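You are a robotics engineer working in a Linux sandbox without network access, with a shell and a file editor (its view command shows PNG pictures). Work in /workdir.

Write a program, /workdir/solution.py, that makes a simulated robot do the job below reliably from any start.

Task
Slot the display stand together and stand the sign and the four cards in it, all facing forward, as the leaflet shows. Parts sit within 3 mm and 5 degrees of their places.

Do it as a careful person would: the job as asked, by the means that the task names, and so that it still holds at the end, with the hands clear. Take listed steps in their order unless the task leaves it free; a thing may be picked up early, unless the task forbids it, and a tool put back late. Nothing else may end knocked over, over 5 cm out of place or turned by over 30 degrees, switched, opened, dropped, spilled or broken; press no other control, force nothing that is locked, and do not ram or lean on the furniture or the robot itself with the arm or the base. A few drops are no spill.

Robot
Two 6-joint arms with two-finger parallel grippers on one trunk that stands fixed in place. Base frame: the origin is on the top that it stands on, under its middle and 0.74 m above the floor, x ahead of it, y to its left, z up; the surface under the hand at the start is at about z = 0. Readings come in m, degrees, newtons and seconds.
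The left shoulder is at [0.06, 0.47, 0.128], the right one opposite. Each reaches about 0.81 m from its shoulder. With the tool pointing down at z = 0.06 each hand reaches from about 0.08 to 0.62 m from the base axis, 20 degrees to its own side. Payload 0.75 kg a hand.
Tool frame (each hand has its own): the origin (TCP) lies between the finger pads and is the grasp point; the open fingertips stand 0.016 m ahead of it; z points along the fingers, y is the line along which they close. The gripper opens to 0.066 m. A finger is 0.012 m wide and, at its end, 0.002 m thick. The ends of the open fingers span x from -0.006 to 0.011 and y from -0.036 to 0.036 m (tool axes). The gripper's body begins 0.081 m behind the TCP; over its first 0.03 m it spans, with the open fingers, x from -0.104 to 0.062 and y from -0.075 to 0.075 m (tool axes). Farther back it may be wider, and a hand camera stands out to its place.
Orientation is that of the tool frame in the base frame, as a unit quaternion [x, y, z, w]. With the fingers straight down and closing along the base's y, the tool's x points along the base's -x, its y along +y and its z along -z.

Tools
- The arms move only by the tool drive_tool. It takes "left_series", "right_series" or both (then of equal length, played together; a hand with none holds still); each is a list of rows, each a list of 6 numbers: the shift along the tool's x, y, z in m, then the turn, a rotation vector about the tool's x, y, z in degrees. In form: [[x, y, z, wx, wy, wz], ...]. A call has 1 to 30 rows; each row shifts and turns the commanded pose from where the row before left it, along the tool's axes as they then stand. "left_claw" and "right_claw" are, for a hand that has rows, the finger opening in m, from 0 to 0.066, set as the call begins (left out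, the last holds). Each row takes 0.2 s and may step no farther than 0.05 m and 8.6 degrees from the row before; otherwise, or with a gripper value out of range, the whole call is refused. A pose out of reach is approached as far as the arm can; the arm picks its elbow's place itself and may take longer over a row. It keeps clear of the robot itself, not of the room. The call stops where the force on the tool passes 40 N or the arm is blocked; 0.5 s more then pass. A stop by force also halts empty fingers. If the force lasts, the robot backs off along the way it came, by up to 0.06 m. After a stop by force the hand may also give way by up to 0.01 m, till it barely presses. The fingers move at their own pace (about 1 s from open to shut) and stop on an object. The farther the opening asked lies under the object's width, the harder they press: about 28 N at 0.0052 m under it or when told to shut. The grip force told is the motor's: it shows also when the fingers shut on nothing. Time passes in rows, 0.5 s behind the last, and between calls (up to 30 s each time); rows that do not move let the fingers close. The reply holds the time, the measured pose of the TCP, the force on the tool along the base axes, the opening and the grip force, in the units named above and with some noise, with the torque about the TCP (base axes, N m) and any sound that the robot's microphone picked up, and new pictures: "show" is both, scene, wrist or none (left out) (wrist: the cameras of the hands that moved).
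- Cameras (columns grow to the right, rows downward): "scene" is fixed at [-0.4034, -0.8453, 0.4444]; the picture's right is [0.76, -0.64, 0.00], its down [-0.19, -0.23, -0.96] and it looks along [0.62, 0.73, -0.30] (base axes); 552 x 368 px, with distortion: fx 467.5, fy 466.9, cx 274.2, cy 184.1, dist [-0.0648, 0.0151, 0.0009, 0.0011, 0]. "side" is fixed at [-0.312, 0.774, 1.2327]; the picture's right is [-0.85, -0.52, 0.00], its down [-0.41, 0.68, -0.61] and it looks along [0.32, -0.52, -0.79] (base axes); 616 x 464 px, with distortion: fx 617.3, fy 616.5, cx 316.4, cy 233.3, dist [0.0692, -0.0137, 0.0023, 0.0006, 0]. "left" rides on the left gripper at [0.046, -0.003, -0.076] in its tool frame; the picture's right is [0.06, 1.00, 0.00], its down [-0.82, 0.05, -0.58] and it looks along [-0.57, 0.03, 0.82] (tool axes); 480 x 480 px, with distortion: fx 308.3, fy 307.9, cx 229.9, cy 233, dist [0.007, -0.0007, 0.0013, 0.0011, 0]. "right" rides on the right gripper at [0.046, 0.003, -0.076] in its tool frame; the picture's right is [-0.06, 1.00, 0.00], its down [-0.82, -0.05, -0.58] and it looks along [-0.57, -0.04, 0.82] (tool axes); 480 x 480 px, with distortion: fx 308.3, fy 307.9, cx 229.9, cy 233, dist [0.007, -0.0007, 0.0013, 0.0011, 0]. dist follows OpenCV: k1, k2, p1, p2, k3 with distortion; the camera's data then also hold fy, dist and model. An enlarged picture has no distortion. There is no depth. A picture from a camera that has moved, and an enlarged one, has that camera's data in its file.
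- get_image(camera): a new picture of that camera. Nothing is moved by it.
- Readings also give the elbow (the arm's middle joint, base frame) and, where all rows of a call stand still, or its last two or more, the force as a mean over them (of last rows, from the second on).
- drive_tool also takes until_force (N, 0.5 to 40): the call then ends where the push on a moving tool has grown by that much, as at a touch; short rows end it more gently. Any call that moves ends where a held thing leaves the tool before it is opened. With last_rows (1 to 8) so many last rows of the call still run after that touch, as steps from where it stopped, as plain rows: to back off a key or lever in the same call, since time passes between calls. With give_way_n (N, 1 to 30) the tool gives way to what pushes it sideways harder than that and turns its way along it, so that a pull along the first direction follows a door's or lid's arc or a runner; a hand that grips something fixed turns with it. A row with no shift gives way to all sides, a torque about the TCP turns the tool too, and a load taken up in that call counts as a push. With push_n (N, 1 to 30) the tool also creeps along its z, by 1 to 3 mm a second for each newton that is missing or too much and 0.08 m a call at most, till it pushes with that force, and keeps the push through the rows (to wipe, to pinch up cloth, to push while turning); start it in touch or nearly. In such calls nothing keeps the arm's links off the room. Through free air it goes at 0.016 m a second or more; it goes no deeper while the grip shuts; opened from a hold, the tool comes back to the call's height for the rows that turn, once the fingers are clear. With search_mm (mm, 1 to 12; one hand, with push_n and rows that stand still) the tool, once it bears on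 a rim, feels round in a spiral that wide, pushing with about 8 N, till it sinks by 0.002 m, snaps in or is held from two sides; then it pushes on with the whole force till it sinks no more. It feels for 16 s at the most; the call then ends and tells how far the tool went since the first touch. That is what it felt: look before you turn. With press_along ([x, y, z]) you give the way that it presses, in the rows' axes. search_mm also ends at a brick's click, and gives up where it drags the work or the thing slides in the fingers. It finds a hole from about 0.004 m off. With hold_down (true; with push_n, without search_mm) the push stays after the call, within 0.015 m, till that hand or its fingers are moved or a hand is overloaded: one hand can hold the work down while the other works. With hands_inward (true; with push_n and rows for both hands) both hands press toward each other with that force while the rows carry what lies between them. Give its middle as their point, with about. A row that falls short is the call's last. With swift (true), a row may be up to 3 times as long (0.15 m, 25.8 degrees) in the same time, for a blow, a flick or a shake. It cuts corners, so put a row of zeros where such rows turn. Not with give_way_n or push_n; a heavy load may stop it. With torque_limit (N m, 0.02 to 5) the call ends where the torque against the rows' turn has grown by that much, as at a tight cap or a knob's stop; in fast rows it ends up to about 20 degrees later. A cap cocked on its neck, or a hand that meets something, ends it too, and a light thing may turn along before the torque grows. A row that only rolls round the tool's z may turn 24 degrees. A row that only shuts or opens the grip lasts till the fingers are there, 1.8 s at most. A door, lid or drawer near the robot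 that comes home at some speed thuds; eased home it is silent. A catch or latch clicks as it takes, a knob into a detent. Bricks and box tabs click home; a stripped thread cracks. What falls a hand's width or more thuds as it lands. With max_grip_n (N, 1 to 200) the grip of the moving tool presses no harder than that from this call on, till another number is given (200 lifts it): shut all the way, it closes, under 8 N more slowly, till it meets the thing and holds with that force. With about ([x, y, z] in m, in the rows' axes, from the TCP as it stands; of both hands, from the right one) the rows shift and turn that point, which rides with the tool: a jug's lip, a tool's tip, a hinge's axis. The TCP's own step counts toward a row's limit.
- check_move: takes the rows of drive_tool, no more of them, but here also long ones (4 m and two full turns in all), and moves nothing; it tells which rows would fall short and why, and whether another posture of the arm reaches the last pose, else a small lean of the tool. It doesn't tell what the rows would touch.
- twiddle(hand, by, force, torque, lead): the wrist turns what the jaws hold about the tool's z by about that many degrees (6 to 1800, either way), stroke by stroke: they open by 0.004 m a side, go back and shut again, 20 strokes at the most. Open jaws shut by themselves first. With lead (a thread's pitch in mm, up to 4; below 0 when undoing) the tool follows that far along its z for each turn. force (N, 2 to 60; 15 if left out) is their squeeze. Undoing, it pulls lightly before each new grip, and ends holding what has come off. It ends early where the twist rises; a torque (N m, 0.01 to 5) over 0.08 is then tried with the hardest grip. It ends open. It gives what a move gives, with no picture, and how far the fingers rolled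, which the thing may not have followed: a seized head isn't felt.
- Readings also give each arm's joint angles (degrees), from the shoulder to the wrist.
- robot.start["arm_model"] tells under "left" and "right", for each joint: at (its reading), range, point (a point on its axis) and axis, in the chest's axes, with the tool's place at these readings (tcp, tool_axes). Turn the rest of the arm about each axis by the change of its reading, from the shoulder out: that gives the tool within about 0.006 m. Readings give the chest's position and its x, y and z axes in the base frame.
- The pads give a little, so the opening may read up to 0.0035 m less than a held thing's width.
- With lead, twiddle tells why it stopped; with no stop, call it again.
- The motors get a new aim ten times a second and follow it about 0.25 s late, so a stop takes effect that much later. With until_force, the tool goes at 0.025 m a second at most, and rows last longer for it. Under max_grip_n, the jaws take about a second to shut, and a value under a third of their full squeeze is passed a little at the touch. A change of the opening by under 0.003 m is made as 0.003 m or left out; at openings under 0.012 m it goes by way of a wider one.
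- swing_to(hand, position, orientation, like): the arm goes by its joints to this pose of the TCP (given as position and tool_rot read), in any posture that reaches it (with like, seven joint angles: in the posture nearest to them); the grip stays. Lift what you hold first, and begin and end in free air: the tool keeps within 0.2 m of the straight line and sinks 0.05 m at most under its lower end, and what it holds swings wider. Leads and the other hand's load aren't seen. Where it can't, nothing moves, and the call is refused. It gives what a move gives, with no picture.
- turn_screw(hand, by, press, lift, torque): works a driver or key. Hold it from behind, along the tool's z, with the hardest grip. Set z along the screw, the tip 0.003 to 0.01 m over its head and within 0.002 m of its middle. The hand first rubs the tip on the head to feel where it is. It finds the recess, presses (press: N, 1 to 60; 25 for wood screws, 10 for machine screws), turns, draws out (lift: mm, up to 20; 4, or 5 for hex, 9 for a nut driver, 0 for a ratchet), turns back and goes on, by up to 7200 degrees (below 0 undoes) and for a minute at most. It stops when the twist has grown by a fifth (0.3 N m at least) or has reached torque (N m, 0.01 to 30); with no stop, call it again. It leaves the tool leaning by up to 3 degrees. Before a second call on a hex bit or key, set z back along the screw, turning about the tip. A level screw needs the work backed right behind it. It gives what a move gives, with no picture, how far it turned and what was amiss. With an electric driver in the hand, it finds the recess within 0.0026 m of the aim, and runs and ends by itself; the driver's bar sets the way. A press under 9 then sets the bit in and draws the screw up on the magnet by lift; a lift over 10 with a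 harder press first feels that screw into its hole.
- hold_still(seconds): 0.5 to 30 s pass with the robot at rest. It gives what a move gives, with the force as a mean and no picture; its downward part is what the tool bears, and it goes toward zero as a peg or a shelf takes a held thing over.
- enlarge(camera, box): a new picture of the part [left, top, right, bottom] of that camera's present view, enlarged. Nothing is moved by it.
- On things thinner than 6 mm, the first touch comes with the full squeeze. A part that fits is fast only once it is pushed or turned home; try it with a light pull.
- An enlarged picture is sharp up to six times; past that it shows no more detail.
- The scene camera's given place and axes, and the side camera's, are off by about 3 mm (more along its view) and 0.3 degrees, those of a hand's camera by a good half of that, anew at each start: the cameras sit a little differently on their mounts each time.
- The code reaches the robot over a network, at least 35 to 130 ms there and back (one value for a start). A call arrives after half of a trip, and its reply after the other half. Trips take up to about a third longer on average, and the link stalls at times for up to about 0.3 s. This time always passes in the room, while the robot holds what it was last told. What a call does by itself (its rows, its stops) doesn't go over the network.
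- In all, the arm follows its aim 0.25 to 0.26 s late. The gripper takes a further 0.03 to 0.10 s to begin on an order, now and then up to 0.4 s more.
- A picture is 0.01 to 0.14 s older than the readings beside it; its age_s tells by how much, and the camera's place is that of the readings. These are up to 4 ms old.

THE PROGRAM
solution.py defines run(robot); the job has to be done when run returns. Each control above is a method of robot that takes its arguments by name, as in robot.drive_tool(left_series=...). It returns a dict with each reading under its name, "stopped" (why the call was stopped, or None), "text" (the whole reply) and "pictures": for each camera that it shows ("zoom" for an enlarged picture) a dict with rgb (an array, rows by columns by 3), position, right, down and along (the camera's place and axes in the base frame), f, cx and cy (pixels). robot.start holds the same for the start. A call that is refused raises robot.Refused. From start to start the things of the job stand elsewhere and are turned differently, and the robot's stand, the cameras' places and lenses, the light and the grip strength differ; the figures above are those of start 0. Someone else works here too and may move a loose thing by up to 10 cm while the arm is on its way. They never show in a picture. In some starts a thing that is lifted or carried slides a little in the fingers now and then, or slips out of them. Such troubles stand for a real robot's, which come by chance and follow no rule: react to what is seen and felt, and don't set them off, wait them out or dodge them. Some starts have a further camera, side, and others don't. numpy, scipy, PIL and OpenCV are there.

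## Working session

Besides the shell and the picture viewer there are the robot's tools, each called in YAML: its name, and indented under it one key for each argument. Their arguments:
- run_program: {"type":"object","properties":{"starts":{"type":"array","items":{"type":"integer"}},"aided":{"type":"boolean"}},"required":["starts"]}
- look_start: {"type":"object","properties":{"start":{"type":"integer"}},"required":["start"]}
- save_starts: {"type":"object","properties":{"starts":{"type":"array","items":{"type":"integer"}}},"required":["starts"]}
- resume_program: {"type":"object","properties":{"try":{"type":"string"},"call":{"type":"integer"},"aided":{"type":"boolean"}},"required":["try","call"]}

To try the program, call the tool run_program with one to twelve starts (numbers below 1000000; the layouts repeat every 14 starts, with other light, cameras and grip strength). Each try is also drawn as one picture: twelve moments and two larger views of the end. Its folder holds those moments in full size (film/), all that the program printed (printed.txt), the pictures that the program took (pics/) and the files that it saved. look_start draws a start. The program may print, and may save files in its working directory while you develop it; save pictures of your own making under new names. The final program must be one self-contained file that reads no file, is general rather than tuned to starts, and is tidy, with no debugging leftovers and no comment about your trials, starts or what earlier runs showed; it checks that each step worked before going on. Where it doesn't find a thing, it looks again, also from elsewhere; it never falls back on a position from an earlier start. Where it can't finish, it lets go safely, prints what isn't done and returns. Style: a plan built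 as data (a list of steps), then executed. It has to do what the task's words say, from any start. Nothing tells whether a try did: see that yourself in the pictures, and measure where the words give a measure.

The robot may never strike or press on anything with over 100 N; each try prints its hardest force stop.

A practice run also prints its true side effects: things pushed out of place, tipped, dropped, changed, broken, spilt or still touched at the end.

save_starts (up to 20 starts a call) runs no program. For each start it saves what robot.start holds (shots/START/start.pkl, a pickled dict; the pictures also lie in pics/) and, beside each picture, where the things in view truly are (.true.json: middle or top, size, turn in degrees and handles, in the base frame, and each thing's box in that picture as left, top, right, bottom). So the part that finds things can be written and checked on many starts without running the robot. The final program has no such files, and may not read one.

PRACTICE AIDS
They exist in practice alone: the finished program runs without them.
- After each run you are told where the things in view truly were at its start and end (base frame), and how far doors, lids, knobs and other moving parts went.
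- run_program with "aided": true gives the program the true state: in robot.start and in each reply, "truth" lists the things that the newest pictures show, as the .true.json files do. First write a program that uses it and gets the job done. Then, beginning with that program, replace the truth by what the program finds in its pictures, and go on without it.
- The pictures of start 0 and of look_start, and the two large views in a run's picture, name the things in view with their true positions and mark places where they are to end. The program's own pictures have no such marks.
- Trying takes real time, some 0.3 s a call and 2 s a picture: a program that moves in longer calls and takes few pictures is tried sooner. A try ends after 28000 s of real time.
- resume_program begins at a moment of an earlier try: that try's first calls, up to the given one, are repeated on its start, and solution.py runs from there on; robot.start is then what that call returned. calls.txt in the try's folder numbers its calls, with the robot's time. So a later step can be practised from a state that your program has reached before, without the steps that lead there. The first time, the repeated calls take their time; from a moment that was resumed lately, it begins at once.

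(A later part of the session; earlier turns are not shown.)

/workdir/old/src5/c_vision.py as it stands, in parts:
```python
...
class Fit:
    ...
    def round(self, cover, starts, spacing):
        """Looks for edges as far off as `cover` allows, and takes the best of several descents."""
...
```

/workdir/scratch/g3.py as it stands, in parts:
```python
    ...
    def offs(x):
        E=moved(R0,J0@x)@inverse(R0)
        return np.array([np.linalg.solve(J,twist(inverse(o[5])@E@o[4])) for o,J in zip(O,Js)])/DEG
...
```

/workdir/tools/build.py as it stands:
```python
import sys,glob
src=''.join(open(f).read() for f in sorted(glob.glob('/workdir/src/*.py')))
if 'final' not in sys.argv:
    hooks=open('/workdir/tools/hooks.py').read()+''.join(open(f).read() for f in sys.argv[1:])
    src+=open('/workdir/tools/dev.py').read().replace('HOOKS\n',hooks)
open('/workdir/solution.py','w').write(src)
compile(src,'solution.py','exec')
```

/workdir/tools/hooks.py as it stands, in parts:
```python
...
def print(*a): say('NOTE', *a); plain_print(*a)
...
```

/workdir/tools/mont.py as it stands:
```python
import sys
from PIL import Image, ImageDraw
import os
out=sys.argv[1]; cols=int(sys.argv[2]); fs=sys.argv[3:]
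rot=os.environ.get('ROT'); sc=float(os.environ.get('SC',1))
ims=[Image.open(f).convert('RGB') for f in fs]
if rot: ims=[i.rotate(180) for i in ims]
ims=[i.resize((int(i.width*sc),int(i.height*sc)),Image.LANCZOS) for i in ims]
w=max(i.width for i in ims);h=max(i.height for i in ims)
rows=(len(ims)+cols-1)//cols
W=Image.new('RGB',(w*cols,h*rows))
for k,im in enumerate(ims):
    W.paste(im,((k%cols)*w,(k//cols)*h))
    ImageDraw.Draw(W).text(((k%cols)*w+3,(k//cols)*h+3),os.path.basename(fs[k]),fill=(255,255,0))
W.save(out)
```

```bash
cd /workdir && awk '/===== sign/{f=1} /===== purple/{f=0} f' runs/038_start195/log.txt | cut -c1-190; cat src/d_arm.py | sed -n 95,238p
```

```text
[163] ===== sign
[164]   move right [156.9, -243.9, 163.3] err [0.6, 0.3, -1.4, 0.1, -0.3, 0.1]
[165] look36 OK 2.0s z2=18 WIDE plin:71/47 chee:61/28 chee:51/25 ledg:65/66 ledg:72/71 ledg:69/55 *sign:77/56 yell:79/25 gree:92/22 mv [2.4, 0.5, -0.2, -0.4, 0.4, 0.5]
[166]   move right [160.3, -242.1, 157.2] err [0.0, 0.9, 1.4, -0.3, 0.1, -0.4]
[167]   move right [160.3, -242.1, 151.2] err [0.1, -0.5, -0.2, 0.0, -0.2, 0.2]
[168]   move right [160.3, -242.1, 113.2] err [-0.7, 0.0, -0.6, -0.1, -0.3, -0.2]
[169]   grip 0 0.0007 22.0
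[170]   move right [160.0, -241.6, 138.5] err [0.9, -0.5, 0.0, 0.3, -0.2, 0.3]
[171]   move left [7.2, 191.0, 200.0] err [1.0, -0.7, 0.3, -0.3, -0.3, 0.1]
[172]   grip 0.066 0.0655 0.0
[173]   move right [229.2, -0.4, 240.8] err [2.5, -0.1, 4.5, -0.5, 0.8, 0.2]
[175] look37 OK 2.3s z2=11 WIDE plin:77/27 chee:75/44 chee:70/57 ledg:68/85 ledg:66/176 *ledg:76/169 *sign:85/181 mv [-1.3, 2.8, 6.3, 0.6, 0.1, 0.0]
[175]   offset [-12.6, -9.1, 37.4, -0.8, 0.7, 0.4] inhand [-0.6, -0.5, 4.9, -0.0, 0.2, 0.1]
[180]   move right [239.4, 6.4, 223.6] err [-0.3, -0.2, 1.0, 0.2, -0.0, 0.1]
[181]   move right [240.4, 6.5, 218.6] err [-0.4, -0.1, -0.0, 0.1, -0.0, 0.0]
[183] look38 OK 1.5s z2=7 plin:40/18 chee:82/45 chee:70/61 ledg:64/80 ledg:66/184 *ledg:53/191 *sign:78/202 mv [0.1, -0.0, 0.0, -0.0, -0.1, 0.0]
[183]   offset [1.5, -0.4, 17.9, -0.1, -0.1, 0.0] inhand [-0.8, 0.1, 4.6, 0.0, 0.3, 0.2]
[186]   line_up [0.4, 0.5, 0.1, 0.1, -0.1, 0.1] z 5.1
[187]   lower [0.1, -0.4, 3.5, -0.7, 0.4, -0.0] goal z 106.5
[187]   line_up [-0.1, 0.4, 0.1, 0.1, 0.0, 0.0] z 0.5
[188]   lower [0.1, -0.3, 4.5, -0.7, 0.4, -0.0] goal z 105.5
[188]   line_up [-0.1, 0.3, 0.0, 0.1, 0.0, 0.0] z 0.5
[189]   lower [0.3, 0.3, 5.3, -0.5, 0.4, -0.0] goal z 104.5
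[189]   line_up [-0.3, -0.3, -0.1, -0.1, 0.1, 0.0] z 0.3
[190]   lower [0.2, -0.2, 6.5, -0.7, 0.4, -0.0] goal z 103.5
[190]   line_up [-0.2, 0.2, 0.0, 0.0, 0.0, 0.0] z 0.5
[191]   lower [0.4, 0.4, 7.3, -0.5, 0.4, -0.0] goal z 102.5
[197]   line_up [-0.2, 0.9, 0.2, 0.2, 0.1, -0.0] z 0.5
[198]   lower [0.4, 0.6, 8.1, -0.6, 0.5, 0.1] goal z 101.5
[200] look39 OK 1.7s z2=24 WIDE plin:15/17 chee:67/42 chee:67/59 ledg:64/88 *ledg:64/193 ledg:60/182 *sign:83/203 mv [0.0, 1.2, 0.2, 1.1, 0.2, -0.0]
[200]   offset [1.5, -1.1, 12.5, 0.3, 0.5, -0.1] inhand [-0.7, 1.2, 5.0, 1.0, 0.3, 0.3]
[200]   enter False 0
[205]   move right [239.4, 8.0, 223.5] err [0.4, 0.1, 1.1, -0.1, 0.2, 0.1]
[206]   move right [240.4, 8.1, 218.5] err [-0.6, 0.8, -3.6, -0.0, -0.2, 0.1]
[208] look40 OK 1.6s z2=17 plin:61/18 chee:81/44 chee:67/61 ledg:66/84 ledg:64/186 *ledg:60/204 *sign:76/206 mv [-0.2, 0.7, -0.2, 0.2, -0.1, 0.1]
[208]   offset [-0.6, 1.4, 21.1, 0.2, -0.0, 0.0] inhand [-0.9, 2.1, 4.8, 1.2, 0.4, 0.3]
[211]   line_up [-0.1, 0.1, 0.0, 0.0, 0.0, -0.0] z 9.7
[212]   lower [1.3, 1.6, 4.4, -0.3, -0.1, -0.0] goal z 106.5
[216]   line_up [-0.4, 0.6, 0.1, 0.1, 0.1, -0.0] z 0.5
[217]   lower [1.1, 1.5, 4.4, -0.4, 0.3, -0.1] goal z 105.5
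[219]   line_up [0.4, -0.1, -0.0, -0.0, -0.0, -0.2] z 0.5
[220]   lower [-0.2, 0.3, 5.5, -0.7, 0.6, 0.2] goal z 104.5
[220]   line_up [0.2, -0.3, -0.0, -0.1, -0.0, -0.2] z 0.5
[221]   lower [0.2, 1.8, 6.2, -0.4, 0.6, 0.1] goal z 103.5
[223]   line_up [-0.4, -0.5, -0.1, -0.1, 0.0, 0.1] z 0.1
[224]   lower [-0.2, -0.0, 7.1, -0.8, 0.7, 0.0] goal z 102.5
[224]   line_up [0.3, 0.0, 0.0, 0.0, -0.0, -0.0] z 0.1
[225]   lower [-0.1, 0.8, 8.1, -0.7, 0.7, -0.1] goal z 101.5
[227] look41 OK 1.6s z2=22 WIDE plin:32/28 chee:79/38 chee:67/61 ledg:61/91 *ledg:63/185 ledg:60/187 *sign:77/205 mv [1.1, 1.2, 0.7, 1.1, -0.4, 0.0]
[227]   offset [1.7, -0.1, 12.6, 0.3, 0.3, -0.2] inhand [-0.5, 3.8, 5.0, 2.2, 0.1, 0.3]
[227]   enter False 0
[228]   move right [239.6, 7.6, 223.5] err [0.9, 0.8, 0.4, -0.1, 0.3, -0.2]
[229]   move right [240.7, 7.7, 218.5] err [-1.4, -0.1, 0.0, 0.1, -0.2, -0.0]
[231] look42 OK 1.6s z2=10 plin:54/28 chee:81/41 chee:67/61 ledg:63/88 ledg:62/184 *ledg:54/193 *sign:82/206 mv [-0.5, 0.8, -0.1, 0.4, 0.1, -0.1]
[231]   offset [1.0, 2.8, 17.9, 0.4, -0.0, 0.0] inhand [-0.5, 4.7, 5.1, 2.6, 0.1, 0.3]
[237]   line_up [0.0, 0.5, 0.1, 0.1, -0.0, 0.1] z 1.6
[238]   lower [1.3, 1.3, 3.9, -0.1, 0.3, -0.1] goal z 106.5
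[239]   line_up [-0.3, 0.6, 0.1, 0.1, 0.0, 0.1] z 0.5
[240]   lower [0.4, -0.4, 4.4, -0.4, 0.6, -0.1] goal z 105.5
[240]   line_up [-0.4, 0.4, 0.1, 0.1, 0.1, 0.1] z 0.4
[241]   lower [0.7, 0.3, 5.5, -0.3, 0.6, -0.1] goal z 104.5
[243]   line_up [-0.1, -0.1, -0.0, -0.0, 0.0, -0.1] z 0.6
[244]   lower [0.0, 0.2, 6.6, -0.2, 0.8, 0.1] goal z 103.5
[244]   line_up [-0.0, -0.2, -0.0, -0.0, 0.0, -0.1] z 0.6
[245]   lower [0.0, 0.3, 7.5, -0.2, 0.8, 0.1] goal z 102.5
[245]   line_up [-0.0, -0.3, -0.0, -0.1, 0.0, -0.1] z 0.5
[246]   lower [0.3, 0.7, 8.5, -0.2, 0.8, 0.1] goal z 101.5
[248] look43 OK 1.6s z2=15 WIDE plin:39/30 chee:83/37 chee:70/58 ledg:63/91 *ledg:62/185 ledg:55/172 *sign:83/204 mv [0.9, 0.6, -0.1, 0.7, -0.3, -0.1]
[248]   offset [0.7, 0.1, 12.7, 0.4, 0.4, -0.0] inhand [0.2, 5.5, 5.3, 3.3, -0.3, 0.2]
[248]   enter False 0.0013
[249]   move right [239.5, 7.6, 223.3] err [0.8, -0.4, 0.1, -0.1, 0.3, -0.0]
[250]   move right [240.5, 7.7, 218.3] err [0.4, -0.9, 1.2, 0.2, -0.0, -0.0]
[252] look44 OK 1.6s z2=13 WIDE plin:47/29 chee:81/40 chee:70/58 ledg:63/91 ledg:63/189 *ledg:55/192 *sign:82/203 mv [-1.1, 0.7, 0.0, 0.1, 0.3, 0.1]
[252]   offset [1.2, 0.2, 16.5, -0.0, 0.1, 0.2] inhand [-0.5, 6.2, 4.7, 3.5, 0.1, 0.3]
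[252]   line_up [0.2, -0.1, -0.0, -0.0, -0.0, -0.2] z 4.5
[253]   lower [-1.4, 0.9, 3.8, -0.2, 0.5, 0.3] goal z 106.4
[255]   line_up [-0.0, 0.2, 0.0, 0.0, 0.0, 0.0] z 0.7
[256]   lower [0.5, 0.7, 4.5, -0.3, 0.2, 0.1] goal z 105.4
[259]   line_up [-0.2, -0.3, -0.0, -0.1, 0.0, 0.0] z 0.4
[260]   lower [0.8, -0.1, 5.4, -0.5, 0.1, -0.0] goal z 104.4
[261]   line_up [-0.4, -0.2, -0.0, -0.0, 0.1, 0.0] z 0.3
[262]   lower [0.3, -0.1, 6.4, -0.4, 0.2, -0.0] goal z 103.4
[262]   line_up [-0.3, 0.1, 0.0, 0.0, 0.1, 0.0] z 0.4
[263]   lower [-0.1, 0.0, 7.3, -0.4, 0.3, -0.0] goal z 102.4
[263]   line_up [0.1, -0.0, -0.0, -0.0, -0.0, 0.0] z 0.3
[264]   lower [0.2, 0.5, 8.3, -0.3, 0.3, -0.0] goal z 101.4
[266] look45 OK 1.7s z2=10 WIDE plin:41/30 chee:84/37 chee:67/53 ledg:65/92 ledg:64/188 *ledg:60/189 *sign:83/202 mv [-0.4, 1.2, 0.6, 0.8, 0.3, 0.0]
[266]   offset [1.6, -0.0, 12.6, 0.3, 0.6, 0.1] inhand [-1.1, 7.0, 5.8, 4.2, 0.4, 0.4]
[266]   enter False -0.0013
[266] NOTE sign, attempt 1: the sign does not go in
[266] ===== recover
[267]   move right [243.5, 7.7, 242.5] err [0.5, -0.4, 0.4, 0.0, 0.3, 0.2]
[267] ===== FIND plinth
[268]   move left [170.0, 200.0, 260.0] err [0.1, -0.5, -0.6, -0.1, -0.3, 0.1]
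[269]   gauge left [0.6, 0.5, 1.8, 0.0, 0.2, -0.1] jaws [-0.6, -0.1, 0.1, -0.2, 0.1, 0.1]
[269] look46 OK 1.5s z2=7 WIDE *plin:77/52 chee:78/18 *chee:69/45 *ledg:76/77 *ledg:81/73 *ledg:71/81 sign:64/62 yell:57/23 gree:59/20 pink:77/23 purp:69/21 mv [0.4, -1.3, 1.5, -0.2, -0.2, -
[270]   move left [6.2, 190.5, 200.0] err [0.6, 0.5, 0.1, -0.2, -0.1, 0.1]
[271]   move right [229.1, -0.4, 235.0] err [0.4, 0.1, -0.2, 0.1, 0.3, -0.3]
[273] look47 OK 1.7s z2=21 plin:57/32 chee:82/39 chee:71/52 ledg:66/92 ledg:67/169 *ledg:76/171 *sign:83/195 mv [-1.1, 1.0, -2.1, 0.0, -0.1, -0.2]
[273]   offset [-12.9, -8.3, 34.4, -0.5, -0.1, 0.4] inhand [-0.9, 7.1, 5.9, 4.3, 0.4, 0.3]
[274]   move right [240.3, 7.2, 222.8] err [1.9, -0.6, 0.3, 0.0, 0.1, 0.1]
[275]   move right [241.3, 7.3, 217.8] err [0.4, 0.3, -0.3, 0.1, 0.1, 0.1]
[277] look48 OK 1.7s z2=5 plin:60/31 chee:79/44 chee:69/47 ledg:64/92 *ledg:64/199 ledg:55/196 *sign:81/201 mv [0.4, -0.0, 0.7, -0.0, -0.3, -0.1]
[277]   offset [1.1, -1.9, 18.0, -0.4, -0.3, -0.1] inhand [-0.6, 7.1, 5.9, 4.3, 0.2, 0.3]
[283]   line_up [1.0, -1.0, -0.1, -0.2, -0.2, -0.3] z 1.7
[284]   lower [-1.5, 0.7, -0.3, -0.7, 0.3, 0.4] goal z 106.5
[287] look49 OK 1.7s z2=18 plin:36/33 chee:80/36 chee:70/48 ledg:62/104 *ledg:64/197 ledg:77/145 *sign:83/163 mv [-0.4, 0.1, -0.1, 0.1, 0.0, 0.1]
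[287]   offset [-0.9, 0.1, 1.0, -0.2, -0.0, 0.2] inhand [-0.9, 7.9, 6.2, 4.4, 0.3, 0.4]
[287]   enter True 0
[288]   grip 0.0065 0.0058 0.1
[289]   grip 0.018 0.0176 0.0
[290]   move right [239.7, 6.7, 253.6] err [1.1, -1.4, 0.3, 0.1, -0.3, 0.3]
[292] look50 OK 0.3s z2=9 plin:69/27 chee:83/37 chee:72/64 ledg:67/79 *ledg:65/181 ledg:69/161 *sign:80/215 mv [-0.0, 0.6, 0.4, 0.1, 1.1, 0.2]
[292]   offset [0.1, -0.5, 0.3, 0.1, 1.1, 0.1]

    def stands_at(self, reading, angles):
        self.joints.angles = self.joints.solve(reading, angles)
        self.joints.shift(self.joints.errors)

    def read(self, reply):
        self.stands_at(self.reading(reply), np.array(reply[self.side + "_joint angles"])[JOINTS] * DEG)
        self.opening = reply[self.side + "_grip_width"]
        for finger, turn in zip(self.fingers, (0, np.pi)):
            finger.local = flat(0, 0, 0, turn) @ flat(0, self.opening / 2)

    def shoot(self, points=None):
        """A picture, enlarged so that it just shows these points, or else the whole view."""
        box = [0, 0, PICTURE, PICTURE]
        if points is not None:
            seen = apply(inverse(self.camera.pose), points)
            pixels = seen[:, :2] / np.maximum(seen[:, 2:], 0.01) * self.lens["f"] + (self.lens["cx"], self.lens["cy"])
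            low, high = np.clip(pixels.min(axis=0), 0, PICTURE), np.clip(pixels.max(axis=0), 0, PICTURE)
            size = int(np.clip(max(high - low) + 24, PICTURE // 5, PICTURE))
            left, top = (int(corner) for corner in np.clip((low + high - size) / 2, 0, PICTURE - size))
            box = [left, top, left + size, top + size]
        picture = self.robot.enlarge(camera=self.side, box=box)["pictures"]["zoom"]
        self.stands_at(camera_pose(picture) @ inverse(self.mount), self.joints.angles)
        self.expect_drift()
        return Shot(picture, self.camera)

    def gauge(self, shot):
        """Learns from a shot of the wide open fingers how the camera sits on the hand."""
        fit = Fit(self.belief, [shot], [self.jaws], []).run(40)
        if fit.support[self.jaws] > 0.6:
            self.belief.adopt(fit)

    def expect_drift(self):
        """What the joints' errors leave unexplained changes as the arm moves."""
        if self.last_view is None or np.abs(self.joints.angles - self.last_view).max() > 8 * DEG:
            self.hand.local = np.eye(4)
            self.belief.reset(self.hand, spread(0.9, 0.9, 0.9, 0.22, 0.22, 0.22))
            self.belief.blur(self.joints, np.full(6, 0.04 * DEG))
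        else:
            self.belief.blur(self.hand, spread(0.35, 0.35, 0.35, 0.1, 0.1, 0.1))
        self.last_view = self.joints.angles

    def lag(self, angles, way):
        """How far each joint's aim must lie from it to keep it turning this way (1 or -1)."""
        reach = np.linalg.norm(self.joints.forward(angles)[0][:2, 3] - self.joints.points[0, :2])
        middle = np.array([0, 0.45 - 4 * reach, -0.3, 0, -0.15, 0])
        band = np.array([0.1, 0.15 + 2.5 * reach, 0.25, 0.14, 0.2, 0.15])
        return (middle + way * band) * DEG + np.where(way > 0, self.bias[1], self.bias[0])

    def drive(self, **orders):
        """One call of the arm. Whatever keeps it from running through is raised as Trouble."""
        try:
            reply = self.robot.drive_tool(**orders)
        except self.robot.Refused as refusal:
            raise Trouble(f"a move of the {self.side} arm was refused: {refusal}") from None
        self.read(reply)
        if reply["stopped"]:
            self.aim = self.joints.angles
            raise (Slipped if "left the tool" in reply["stopped"] else Trouble)(reply["stopped"])
        if "out of reach" in reply["text"]:
            self.aim = self.joints.angles + self.lag(self.joints.angles, np.zeros(6))
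            raise Trouble(f"the {self.side} arm fell short of its way")

    def follow(self, path, opening=None, rest=1, learn=True):
        """Leads the joints through these angles, one set to a row. Joints that need not turn are left alone."""
        aims, last, way = [self.aim], self.joints.angles, np.zeros(6)
        for angles in path:
            turning = np.abs(angles - last) > 0.02 * DEG
            way, last = np.where(turning, np.sign(angles - last), way), np.where(turning, angles, last)
            aim = np.where(turning, angles + self.lag(angles, way), aims[-1])
            step = twist(inverse(self.joints.forward(aims[-1])[0]) @ self.joints.forward(aim)[0])
            pieces = int(max(np.linalg.norm(step[:3]) / 0.045, np.linalg.norm(step[3:]) / (8 * DEG))) + 1
            aims.extend(np.linspace(aims[-1], aim, pieces + 1)[1:])
        poses = [self.joints.forward(aim)[0] for aim in aims]
        rows = [(twist(inverse(a) @ b) / [1, 1, 1, DEG, DEG, DEG]).tolist() for a, b in zip(poses, poses[1:])]
        rows += [[0.0] * 6] * rest
        claw = {} if opening is None else {self.side + "_claw": opening}
        for first in range(0, len(rows), 30):
            self.drive(**{self.side + "_series": rows[first:first + 30]}, **claw)
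        self.aim = aims[-1]
        if learn:
            short = np.clip(last - self.joints.angles, -DEG, DEG)
            self.bias += 0.7 * short * np.array([way < 0, way > 0])

    def reachable(self, pose):
        """The pose, drawn toward the shoulder as far as the arm's length demands."""
        _, shoulder, elbow, _, wrist, _ = self.joints.points
        length = 0.995 * (np.linalg.norm(elbow - shoulder) + np.linalg.norm(wrist - elbow))
        span = apply(pose @ inverse(self.joints.tool), wrist) - shoulder
        excess = max(0, np.linalg.norm(span) - length)
        if excess > 0.04:
            raise Trouble(f"the {self.side} arm does not reach so far")
        return rigid(-excess * span / np.linalg.norm(span)) @ pose

    def path(self, poses, pace):
        """Joint angles that lead the true hand through these poses, eased in and out."""
        poses = [self.hand.pose, *poses]
        marks = np.cumsum([0, *(distance(a, b) + 1e-9 for a, b in zip(poses, poses[1:]))])
        count = int(1.3 * marks[-1] / pace) + 1
        path, angles = [], self.joints.angles + self.joints.errors
        for t in np.arange(1, count + 1) / count:
            place = np.interp((t - 0.08 * np.sin(2 * np.pi * t)) * marks[-1], marks, range(len(poses)))
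            leg = min(int(place), len(poses) - 2)
            pose = self.reachable(between(poses[leg], poses[leg + 1], place - leg))
            before, angles = angles, self.joints.solve(pose @ inverse(self.hand.local), angles)
            if np.abs(angles - before).max() > 35 * DEG:
                raise Trouble(f"the {self.side} arm cannot follow that way")
            path.append(angles - self.joints.errors)
        return path

    def move(self, goal, within=None, pace=0.035, opening=None, via=()):
        """Takes the hand to a pose and, if asked, corrects till it is so near to it."""
        self.follow(self.path([*via, goal], pace), opening, rest=2)
        for _ in range(4):
            miss = twist(inverse(self.hand.pose) @ goal) * [1, 1, 1, 0.1, 0.1, 0.1]
            if within is None or np.linalg.norm(miss) < within:
                break
            self.follow(self.path([goal], pace))

    def course(self, frame, goal):
        """Turns of shoulder and wrist that take a frame on the hand to a goal, and the step that the wrist makes."""
        gain = transfer(inverse(frame.pose) @ self.joints.pose) @ self.joints.gain
        rows, columns = [0, 1, 2, 5], SHOULDER + WRIST
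        course = np.zeros(6)
        course[columns] = np.linalg.solve(gain[np.ix_(rows, columns)], twist(inverse(frame.pose) @ goal)[rows])
        return course, gain[:, WRIST] @ course[WRIST]

    def line_up(self, frame, goal, play):
        """Turns the wrist till the shoulder alone would take the frame to the goal, within the play along x and y."""
        for _ in range(6):
            course, miss = self.course(frame, goal)
            if np.all(np.abs(miss[:2]) < play) and abs(miss[5]) < 0.25 * DEG:
                break
            course[SHOULDER] = 0
            self.follow([self.joints.angles + course])

    def lower(self, frame, goal):
        """Turns the shoulder alone, which is soft, till the frame would be at the goal's height."""
        course, _ = self.course(frame, goal)
        course[WRIST] = 0
        self.follow(self.joints.angles + np.outer([0.4, 0.7, 1], np.maximum(course, 0)), learn=False)

    def grip(self, opening):
        self.follow([], opening, rest=3)
```

```bash
cd /workdir && python3 tools/mont.py scratch/m.jpg 1 runs/038_start195/look038.jpg runs/038_start195/look039.jpg runs/038_start195/look043.jpg
```

```text
(no output)
```

View /workdir/scratch/m.jpg

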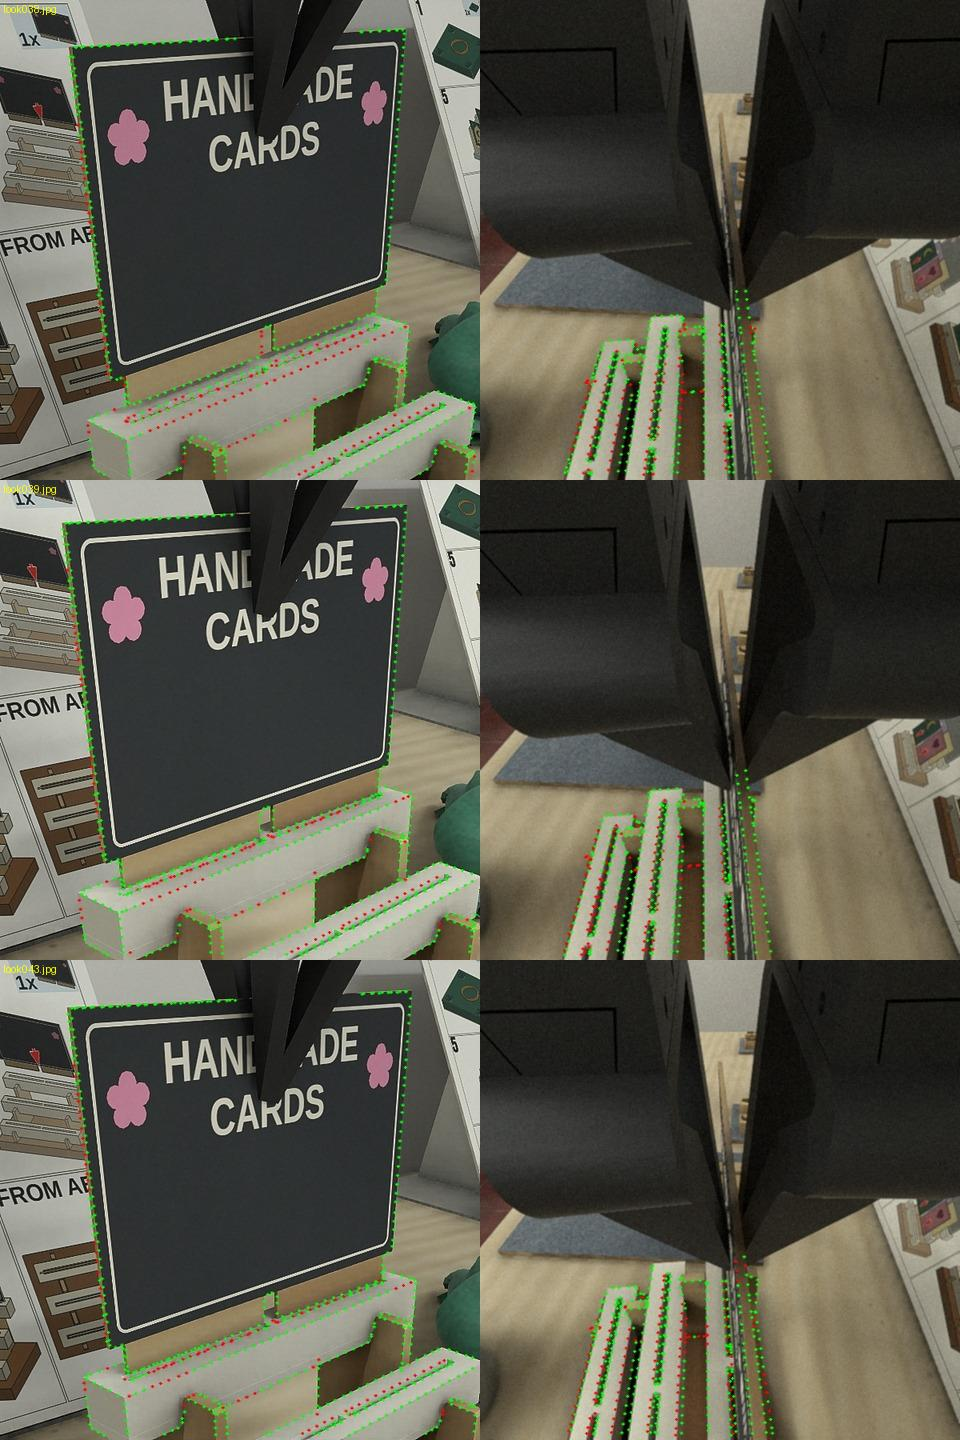

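```bash
cd /workdir && cat > scratch/ent.py <<'EOF'
import re,glob,ast,collections
import numpy as np
R=collections.defaultdict(list)
for f in sorted(glob.glob('runs/03[0-278]_start*/log.txt'))+sorted(glob.glob('runs/02[89]_start*/log.txt')):
    step=None; offs=[]; low=None
    for l in open(f):
        if '=====' in l and not any(k in l for k in('recover','FIND','turn')): step=l.split('===== ')[1].strip()
        if '  offset' in l: offs.append(ast.literal_eval(l[l.index('offset')+7:].split(']')[0]+']'))
        if '  lower' in l: low=ast.literal_eval(l[l.index('lower')+6:].split(']')[0]+']')
        if '  enter' in l:
            ok,sh=l.split()[-2:]; R[step.split()[-1]].append((ok=='True',float(sh),offs[-2],offs[-1],low,f.split('/')[1]))
for k,v in R.items():
    print(k,len(v),'fails',sum(not x[0] for x in v))
    if k in('sign','card'):
        for x in v:
            if not x[0]: print('  ',x[5],x[1],'before',x[2][:2],'low',x[4][:2],'after',x[3])
        ok=np.array([x[3][0] for x in v if x[0]]); print('  ok x',ok.mean().round(2),ok.std().round(2))
EOF
python3 scratch/ent.py | cut -c1-150
```

```text
cheek 162 fails 6
ledge 251 fails 19
sign 96 fails 19
   030_start81 0.0 before [1.8, 0.5] low [-0.3, -0.8] after [0.6, 0.9, 9.9, 1.5, 0.6, -0.2]
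   030_start90 0.0 before [1.4, 1.2] low [0.4, 0.6] after [1.7, 0.5, 12.7, 0.4, 0.4, 0.1]
   030_start90 0.0 before [1.4, -3.5] low [0.4, -0.2] after [1.4, 0.9, 12.4, 0.4, 0.4, -0.0]
   031_start101 0.0 before [1.3, 0.9] low [0.1, -0.7] after [1.5, 0.4, 12.2, 0.3, 0.1, 0.0]
   031_start95 0.0 before [-0.6, 1.2] low [-0.2, -0.6] after [-0.8, 2.7, 10.6, 1.8, 0.8, -0.1]
   032_start114 0.0 before [-0.8, 4.3] low [-0.4, -0.8] after [-0.9, -2.5, 12.5, -0.6, -0.0, 0.1]
   032_start114 0.0 before [1.6, 2.5] low [-0.3, -1.2] after [-1.1, 1.4, 10.7, 1.5, 0.5, -0.2]
   032_start114 0.0013 before [1.4, 3.0] low [-0.3, -0.1] after [-1.1, 1.7, 10.6, 1.6, 0.7, -0.1]
   032_start114 -0.0013 before [1.5, 3.8] low [-0.1, -1.2] after [2.0, 2.7, 12.7, 0.4, 0.6, 0.1]
   037_start130 0.0 before [1.3, 1.0] low [0.4, 0.8] after [-0.1, -0.7, 9.4, -1.0, 0.3, 0.0]
   038_start139 0.0 before [1.5, 3.0] low [-0.5, 0.2] after [-0.6, 2.6, 10.4, 1.1, 0.8, 0.0]
   038_start195 0.0 before [1.5, -0.4] low [0.4, 0.6] after [1.5, -1.1, 12.5, 0.3, 0.5, -0.1]
   038_start195 0.0 before [-0.6, 1.4] low [-0.1, 0.8] after [1.7, -0.1, 12.6, 0.3, 0.3, -0.2]
   038_start195 0.0013 before [1.0, 2.8] low [0.3, 0.7] after [0.7, 0.1, 12.7, 0.4, 0.4, -0.0]
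   038_start195 -0.0013 before [1.2, 0.2] low [0.2, 0.5] after [1.6, -0.0, 12.6, 0.3, 0.6, 0.1]
   038_start209 0.0 before [0.7, -1.1] low [0.9, 3.0] after [1.1, -3.3, 12.2, -0.0, 0.5, -0.1]
   029_start74 0.0 before [2.3, 2.6] low [-0.1, 0.5] after [2.2, -0.2, 12.2, 0.2, 0.3, -0.2]
   029_start74 0.0 before [0.2, 1.7] low [1.1, 1.8] after [2.2, -0.9, 12.3, 0.3, 0.4, -0.1]
   029_start79 0.0 before [-0.2, 2.9] low [-0.2, -0.6] after [-1.1, 1.4, 10.3, 2.4, 0.7, -0.4]
  ok x 0.08 0.54
card 336 fails 28
   030_start82 0.0 before [1.6, 1.9] low [0.0, -0.3] after [1.4, 0.1, 6.8, 2.6, 0.0, -0.3]
   030_start85 0.0 before [1.2, 1.0] low [-0.8, -1.0] after [0.0, -4.6, 10.1, -2.7, -0.5, 0.3]
   030_start86 0.0 before [-0.2, 3.0] low [0.2, -0.7] after [-0.0, 1.4, 8.0, 3.1, -0.0, -0.0]
   030_start87 0.0 before [-0.9, -0.7] low [-0.4, 0.5] after [0.8, 0.5, 8.6, 2.5, -0.2, -0.0]
   030_start88 0.0 before [1.3, -0.9] low [1.1, 1.2] after [0.8, 2.0, 8.7, 3.0, -0.4, -0.2]
   030_start90 0.0 before [1.7, 1.7] low [-0.1, 0.3] after [1.6, 1.9, 12.7, -0.6, 0.2, -0.2]
   031_start101 0.0 before [0.8, -0.7] low [0.1, -0.0] after [0.7, -1.8, 10.4, 1.0, 0.2, 0.4]
   031_start101 0.0 before [1.5, -1.3] low [-0.1, 0.2] after [3.1, 0.4, 7.3, 1.4, -0.4, -0.4]
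   031_start93 0.0 before [1.1, -0.0] low [0.1, -1.1] after [1.1, 0.3, 7.3, 2.9, -0.1, -0.3]
   031_start98 0.0 before [0.5, -1.4] low [-0.2, -0.0] after [0.9, -1.4, 10.4, 0.7, 0.1, -0.0]
   032_start104 0.0 before [1.6, 1.8] low [-0.0, 1.4] after [0.6, -5.8, 10.7, -2.4, 0.6, 0.1]
   032_start109 0.0 before [0.1, 2.6] low [-0.1, -1.2] after [-0.3, 4.7, 10.8, 0.7, 0.4, 0.1]
   032_start115 0.0 before [1.2, 1.5] low [-0.5, -0.0] after [1.2, 1.7, 12.5, 0.2, 0.1, -0.4]
   037_start134 0.0 before [0.1, 4.0] low [-0.5, 0.4] after [-0.6, 6.6, 11.4, 1.2, 0.2, -0.1]
   037_start139 0.0 before [1.6, 3.3] low [0.4, -0.6] after [0.4, -0.4, 13.5, -2.6, 0.4, 0.0]
   037_start140 0.0 before [0.4, 1.9] low [-0.2, -1.6] after [0.9, 2.9, 9.7, 3.3, 0.5, -0.5]
   037_start140 0.0 before [2.2, -1.2] low [-1.0, 0.2] after [-1.0, 1.0, 13.7, -2.0, 0.8, -0.1]
   038_start143 0.0 before [1.1, -0.5] low [-0.2, 0.2] after [0.6, -1.0, 7.6, 2.5, 0.1, 0.0]
   038_start144 0.0 before [0.1, 0.8] low [0.1, -0.1] after [1.2, 0.5, 7.3, 3.1, -0.4, -0.3]
   038_start144 0.0 before [1.8, 2.6] low [-0.2, -0.0] after [1.1, 0.8, 8.0, 3.1, -0.6, -0.2]
   038_start145 0.0 before [2.1, 2.2] low [-0.4, 0.8] after [0.3, 0.6, 14.0, -2.6, 0.4, -0.1]
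   038_start153 0.0 before [-0.0, -2.0] low [-0.1, -0.6] after [0.5, 0.7, 7.2, 2.7, -0.5, 0.0]
   038_start153 0.0 before [-0.2, 0.8] low [0.5, -1.0] after [-0.4, -0.7, 12.9, -2.6, 0.2, 0.1]
   038_start167 0.0 before [0.7, -0.4] low [-0.6, -0.7] after [1.8, -2.1, 8.3, 2.2, 0.2, -0.1]
   029_start71 0.0 before [0.3, 3.2] low [-0.3, -0.1] after [0.9, 2.4, 9.0, 3.4, -0.3, 0.0]
   029_start71 0.0 before [0.8, 1.1] low [-0.2, -0.2] after [0.9, 1.5, 8.6, 2.9, 0.0, -0.1]
   029_start74 0.0 before [4.4, -0.9] low [-0.8, -1.1] after [1.3, 0.7, 7.2, 2.9, -0.3, -0.2]
   029_start77 0.0 before [-0.4, -0.4] low [-0.2, -0.3] after [0.3, 1.9, 7.4, 2.9, -0.5, 0.1]
  ok x 0.34 0.61
```

```bash
cd /workdir && mkdir -p old/src9 && cp src/*.py old/src9/ && python3 tools/build.py final && cp solution.py old/final2.py && awk 'length>120' solution.py | wc -l && grep -n -i -E "open\(|pickle|debug|truth|trial|start [0-9]|TODO" solution.py; python3 -m pyflakes solution.py 2>&1 | head; sed -n '/def upright/,/def roll/p;/def straighten/,/^def run/p' solution.py
```

```text
0
python3.13: No module named pyflakes
    def upright(self, step):
        """From the side a neighbour's edge can feign a slight lean, so a close look outweighs that."""
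        return not step.kind.leans or abs(self.lean(step)) < (0.6 * FULL_LEAN if step in self.plumb else UPRIGHT)

    def roll(self, step):
    def straighten(self, step):
        """Tips a plate upright with one finger, unless a close look shows that it stands plumb.

        At full lean its foot lies against the slot's other wall, and that wall then keeps it from falling on.
        """
        kind, arm = step.kind, self.arms[step.kind.side]
        way, lever, free = np.sign(self.lean(step)), kind.top - 0.008, FORK / 2 - 0.001

        def fork(lean, aside=0.0, height=0.004):
            grasp = kind.grasps[0]
            return self.seat(step) @ flat(way * (lean * lever + aside), 0, kind.top + height - grasp[2, 3]) @ grasp

        arm.grip(FORK)
        self.world.travel(arm, fork(abs(self.lean(step)), height=0.036), 0.2)
        self.sight(step)
        if abs(self.lean(step)) < PLUMB:
            self.plumb.append(step)
            return
        self.plumb.clear()
        arm.move(fork(way * self.lean(step), height=0.024), 0.0015)
        arm.move(fork(way * self.lean(step)), pace=0.006)
        if way * self.lean(step) < FULL_LEAN - DEG:
            arm.move(fork(FULL_LEAN, 0.002), pace=0.003, opening=LOOSE)
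        arm.move(fork(PROPPED, -free), pace=0.002, opening=FORK)
        for _ in range(5):
            self.settle(step)
            self.sight(step)
            short = way * self.lean(step)
            if short < 0.4 * DEG or arm.opening < LOOSE:
                break
            arm.grip(max(arm.opening - min(2 * short * lever, 0.004), PINCH))
        arm.grip(FORK)
        arm.move(raised(arm.hand.pose, 0.035), pace=0.008)

    def finish(self):
        """Straightens leaning plates till a look finds all of them upright.

        The front ones come first, unless the sign leans forward into the hand's way.
        """
        for _ in range(ROUNDS):
            self.inspect()
            leaning = [step for step in self.done if step not in self.unseen and not self.upright(step)]
            if not leaning:
                return
            step = leaning[0] if leaning[0].kind is SIGN and self.lean(leaning[0]) < 0 else leaning[-1]
            try:
                self.straighten(step)
            except Trouble as trouble:
                print(f"{step.name}, straightening: {trouble}")
                self.withdraw(step)
        self.inspect()

    def undone(self):
        return [step.name for step in PLAN
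                if step not in self.done or step in self.unseen or not (self.in_place(step) and self.upright(step))]


def run(robot):
```

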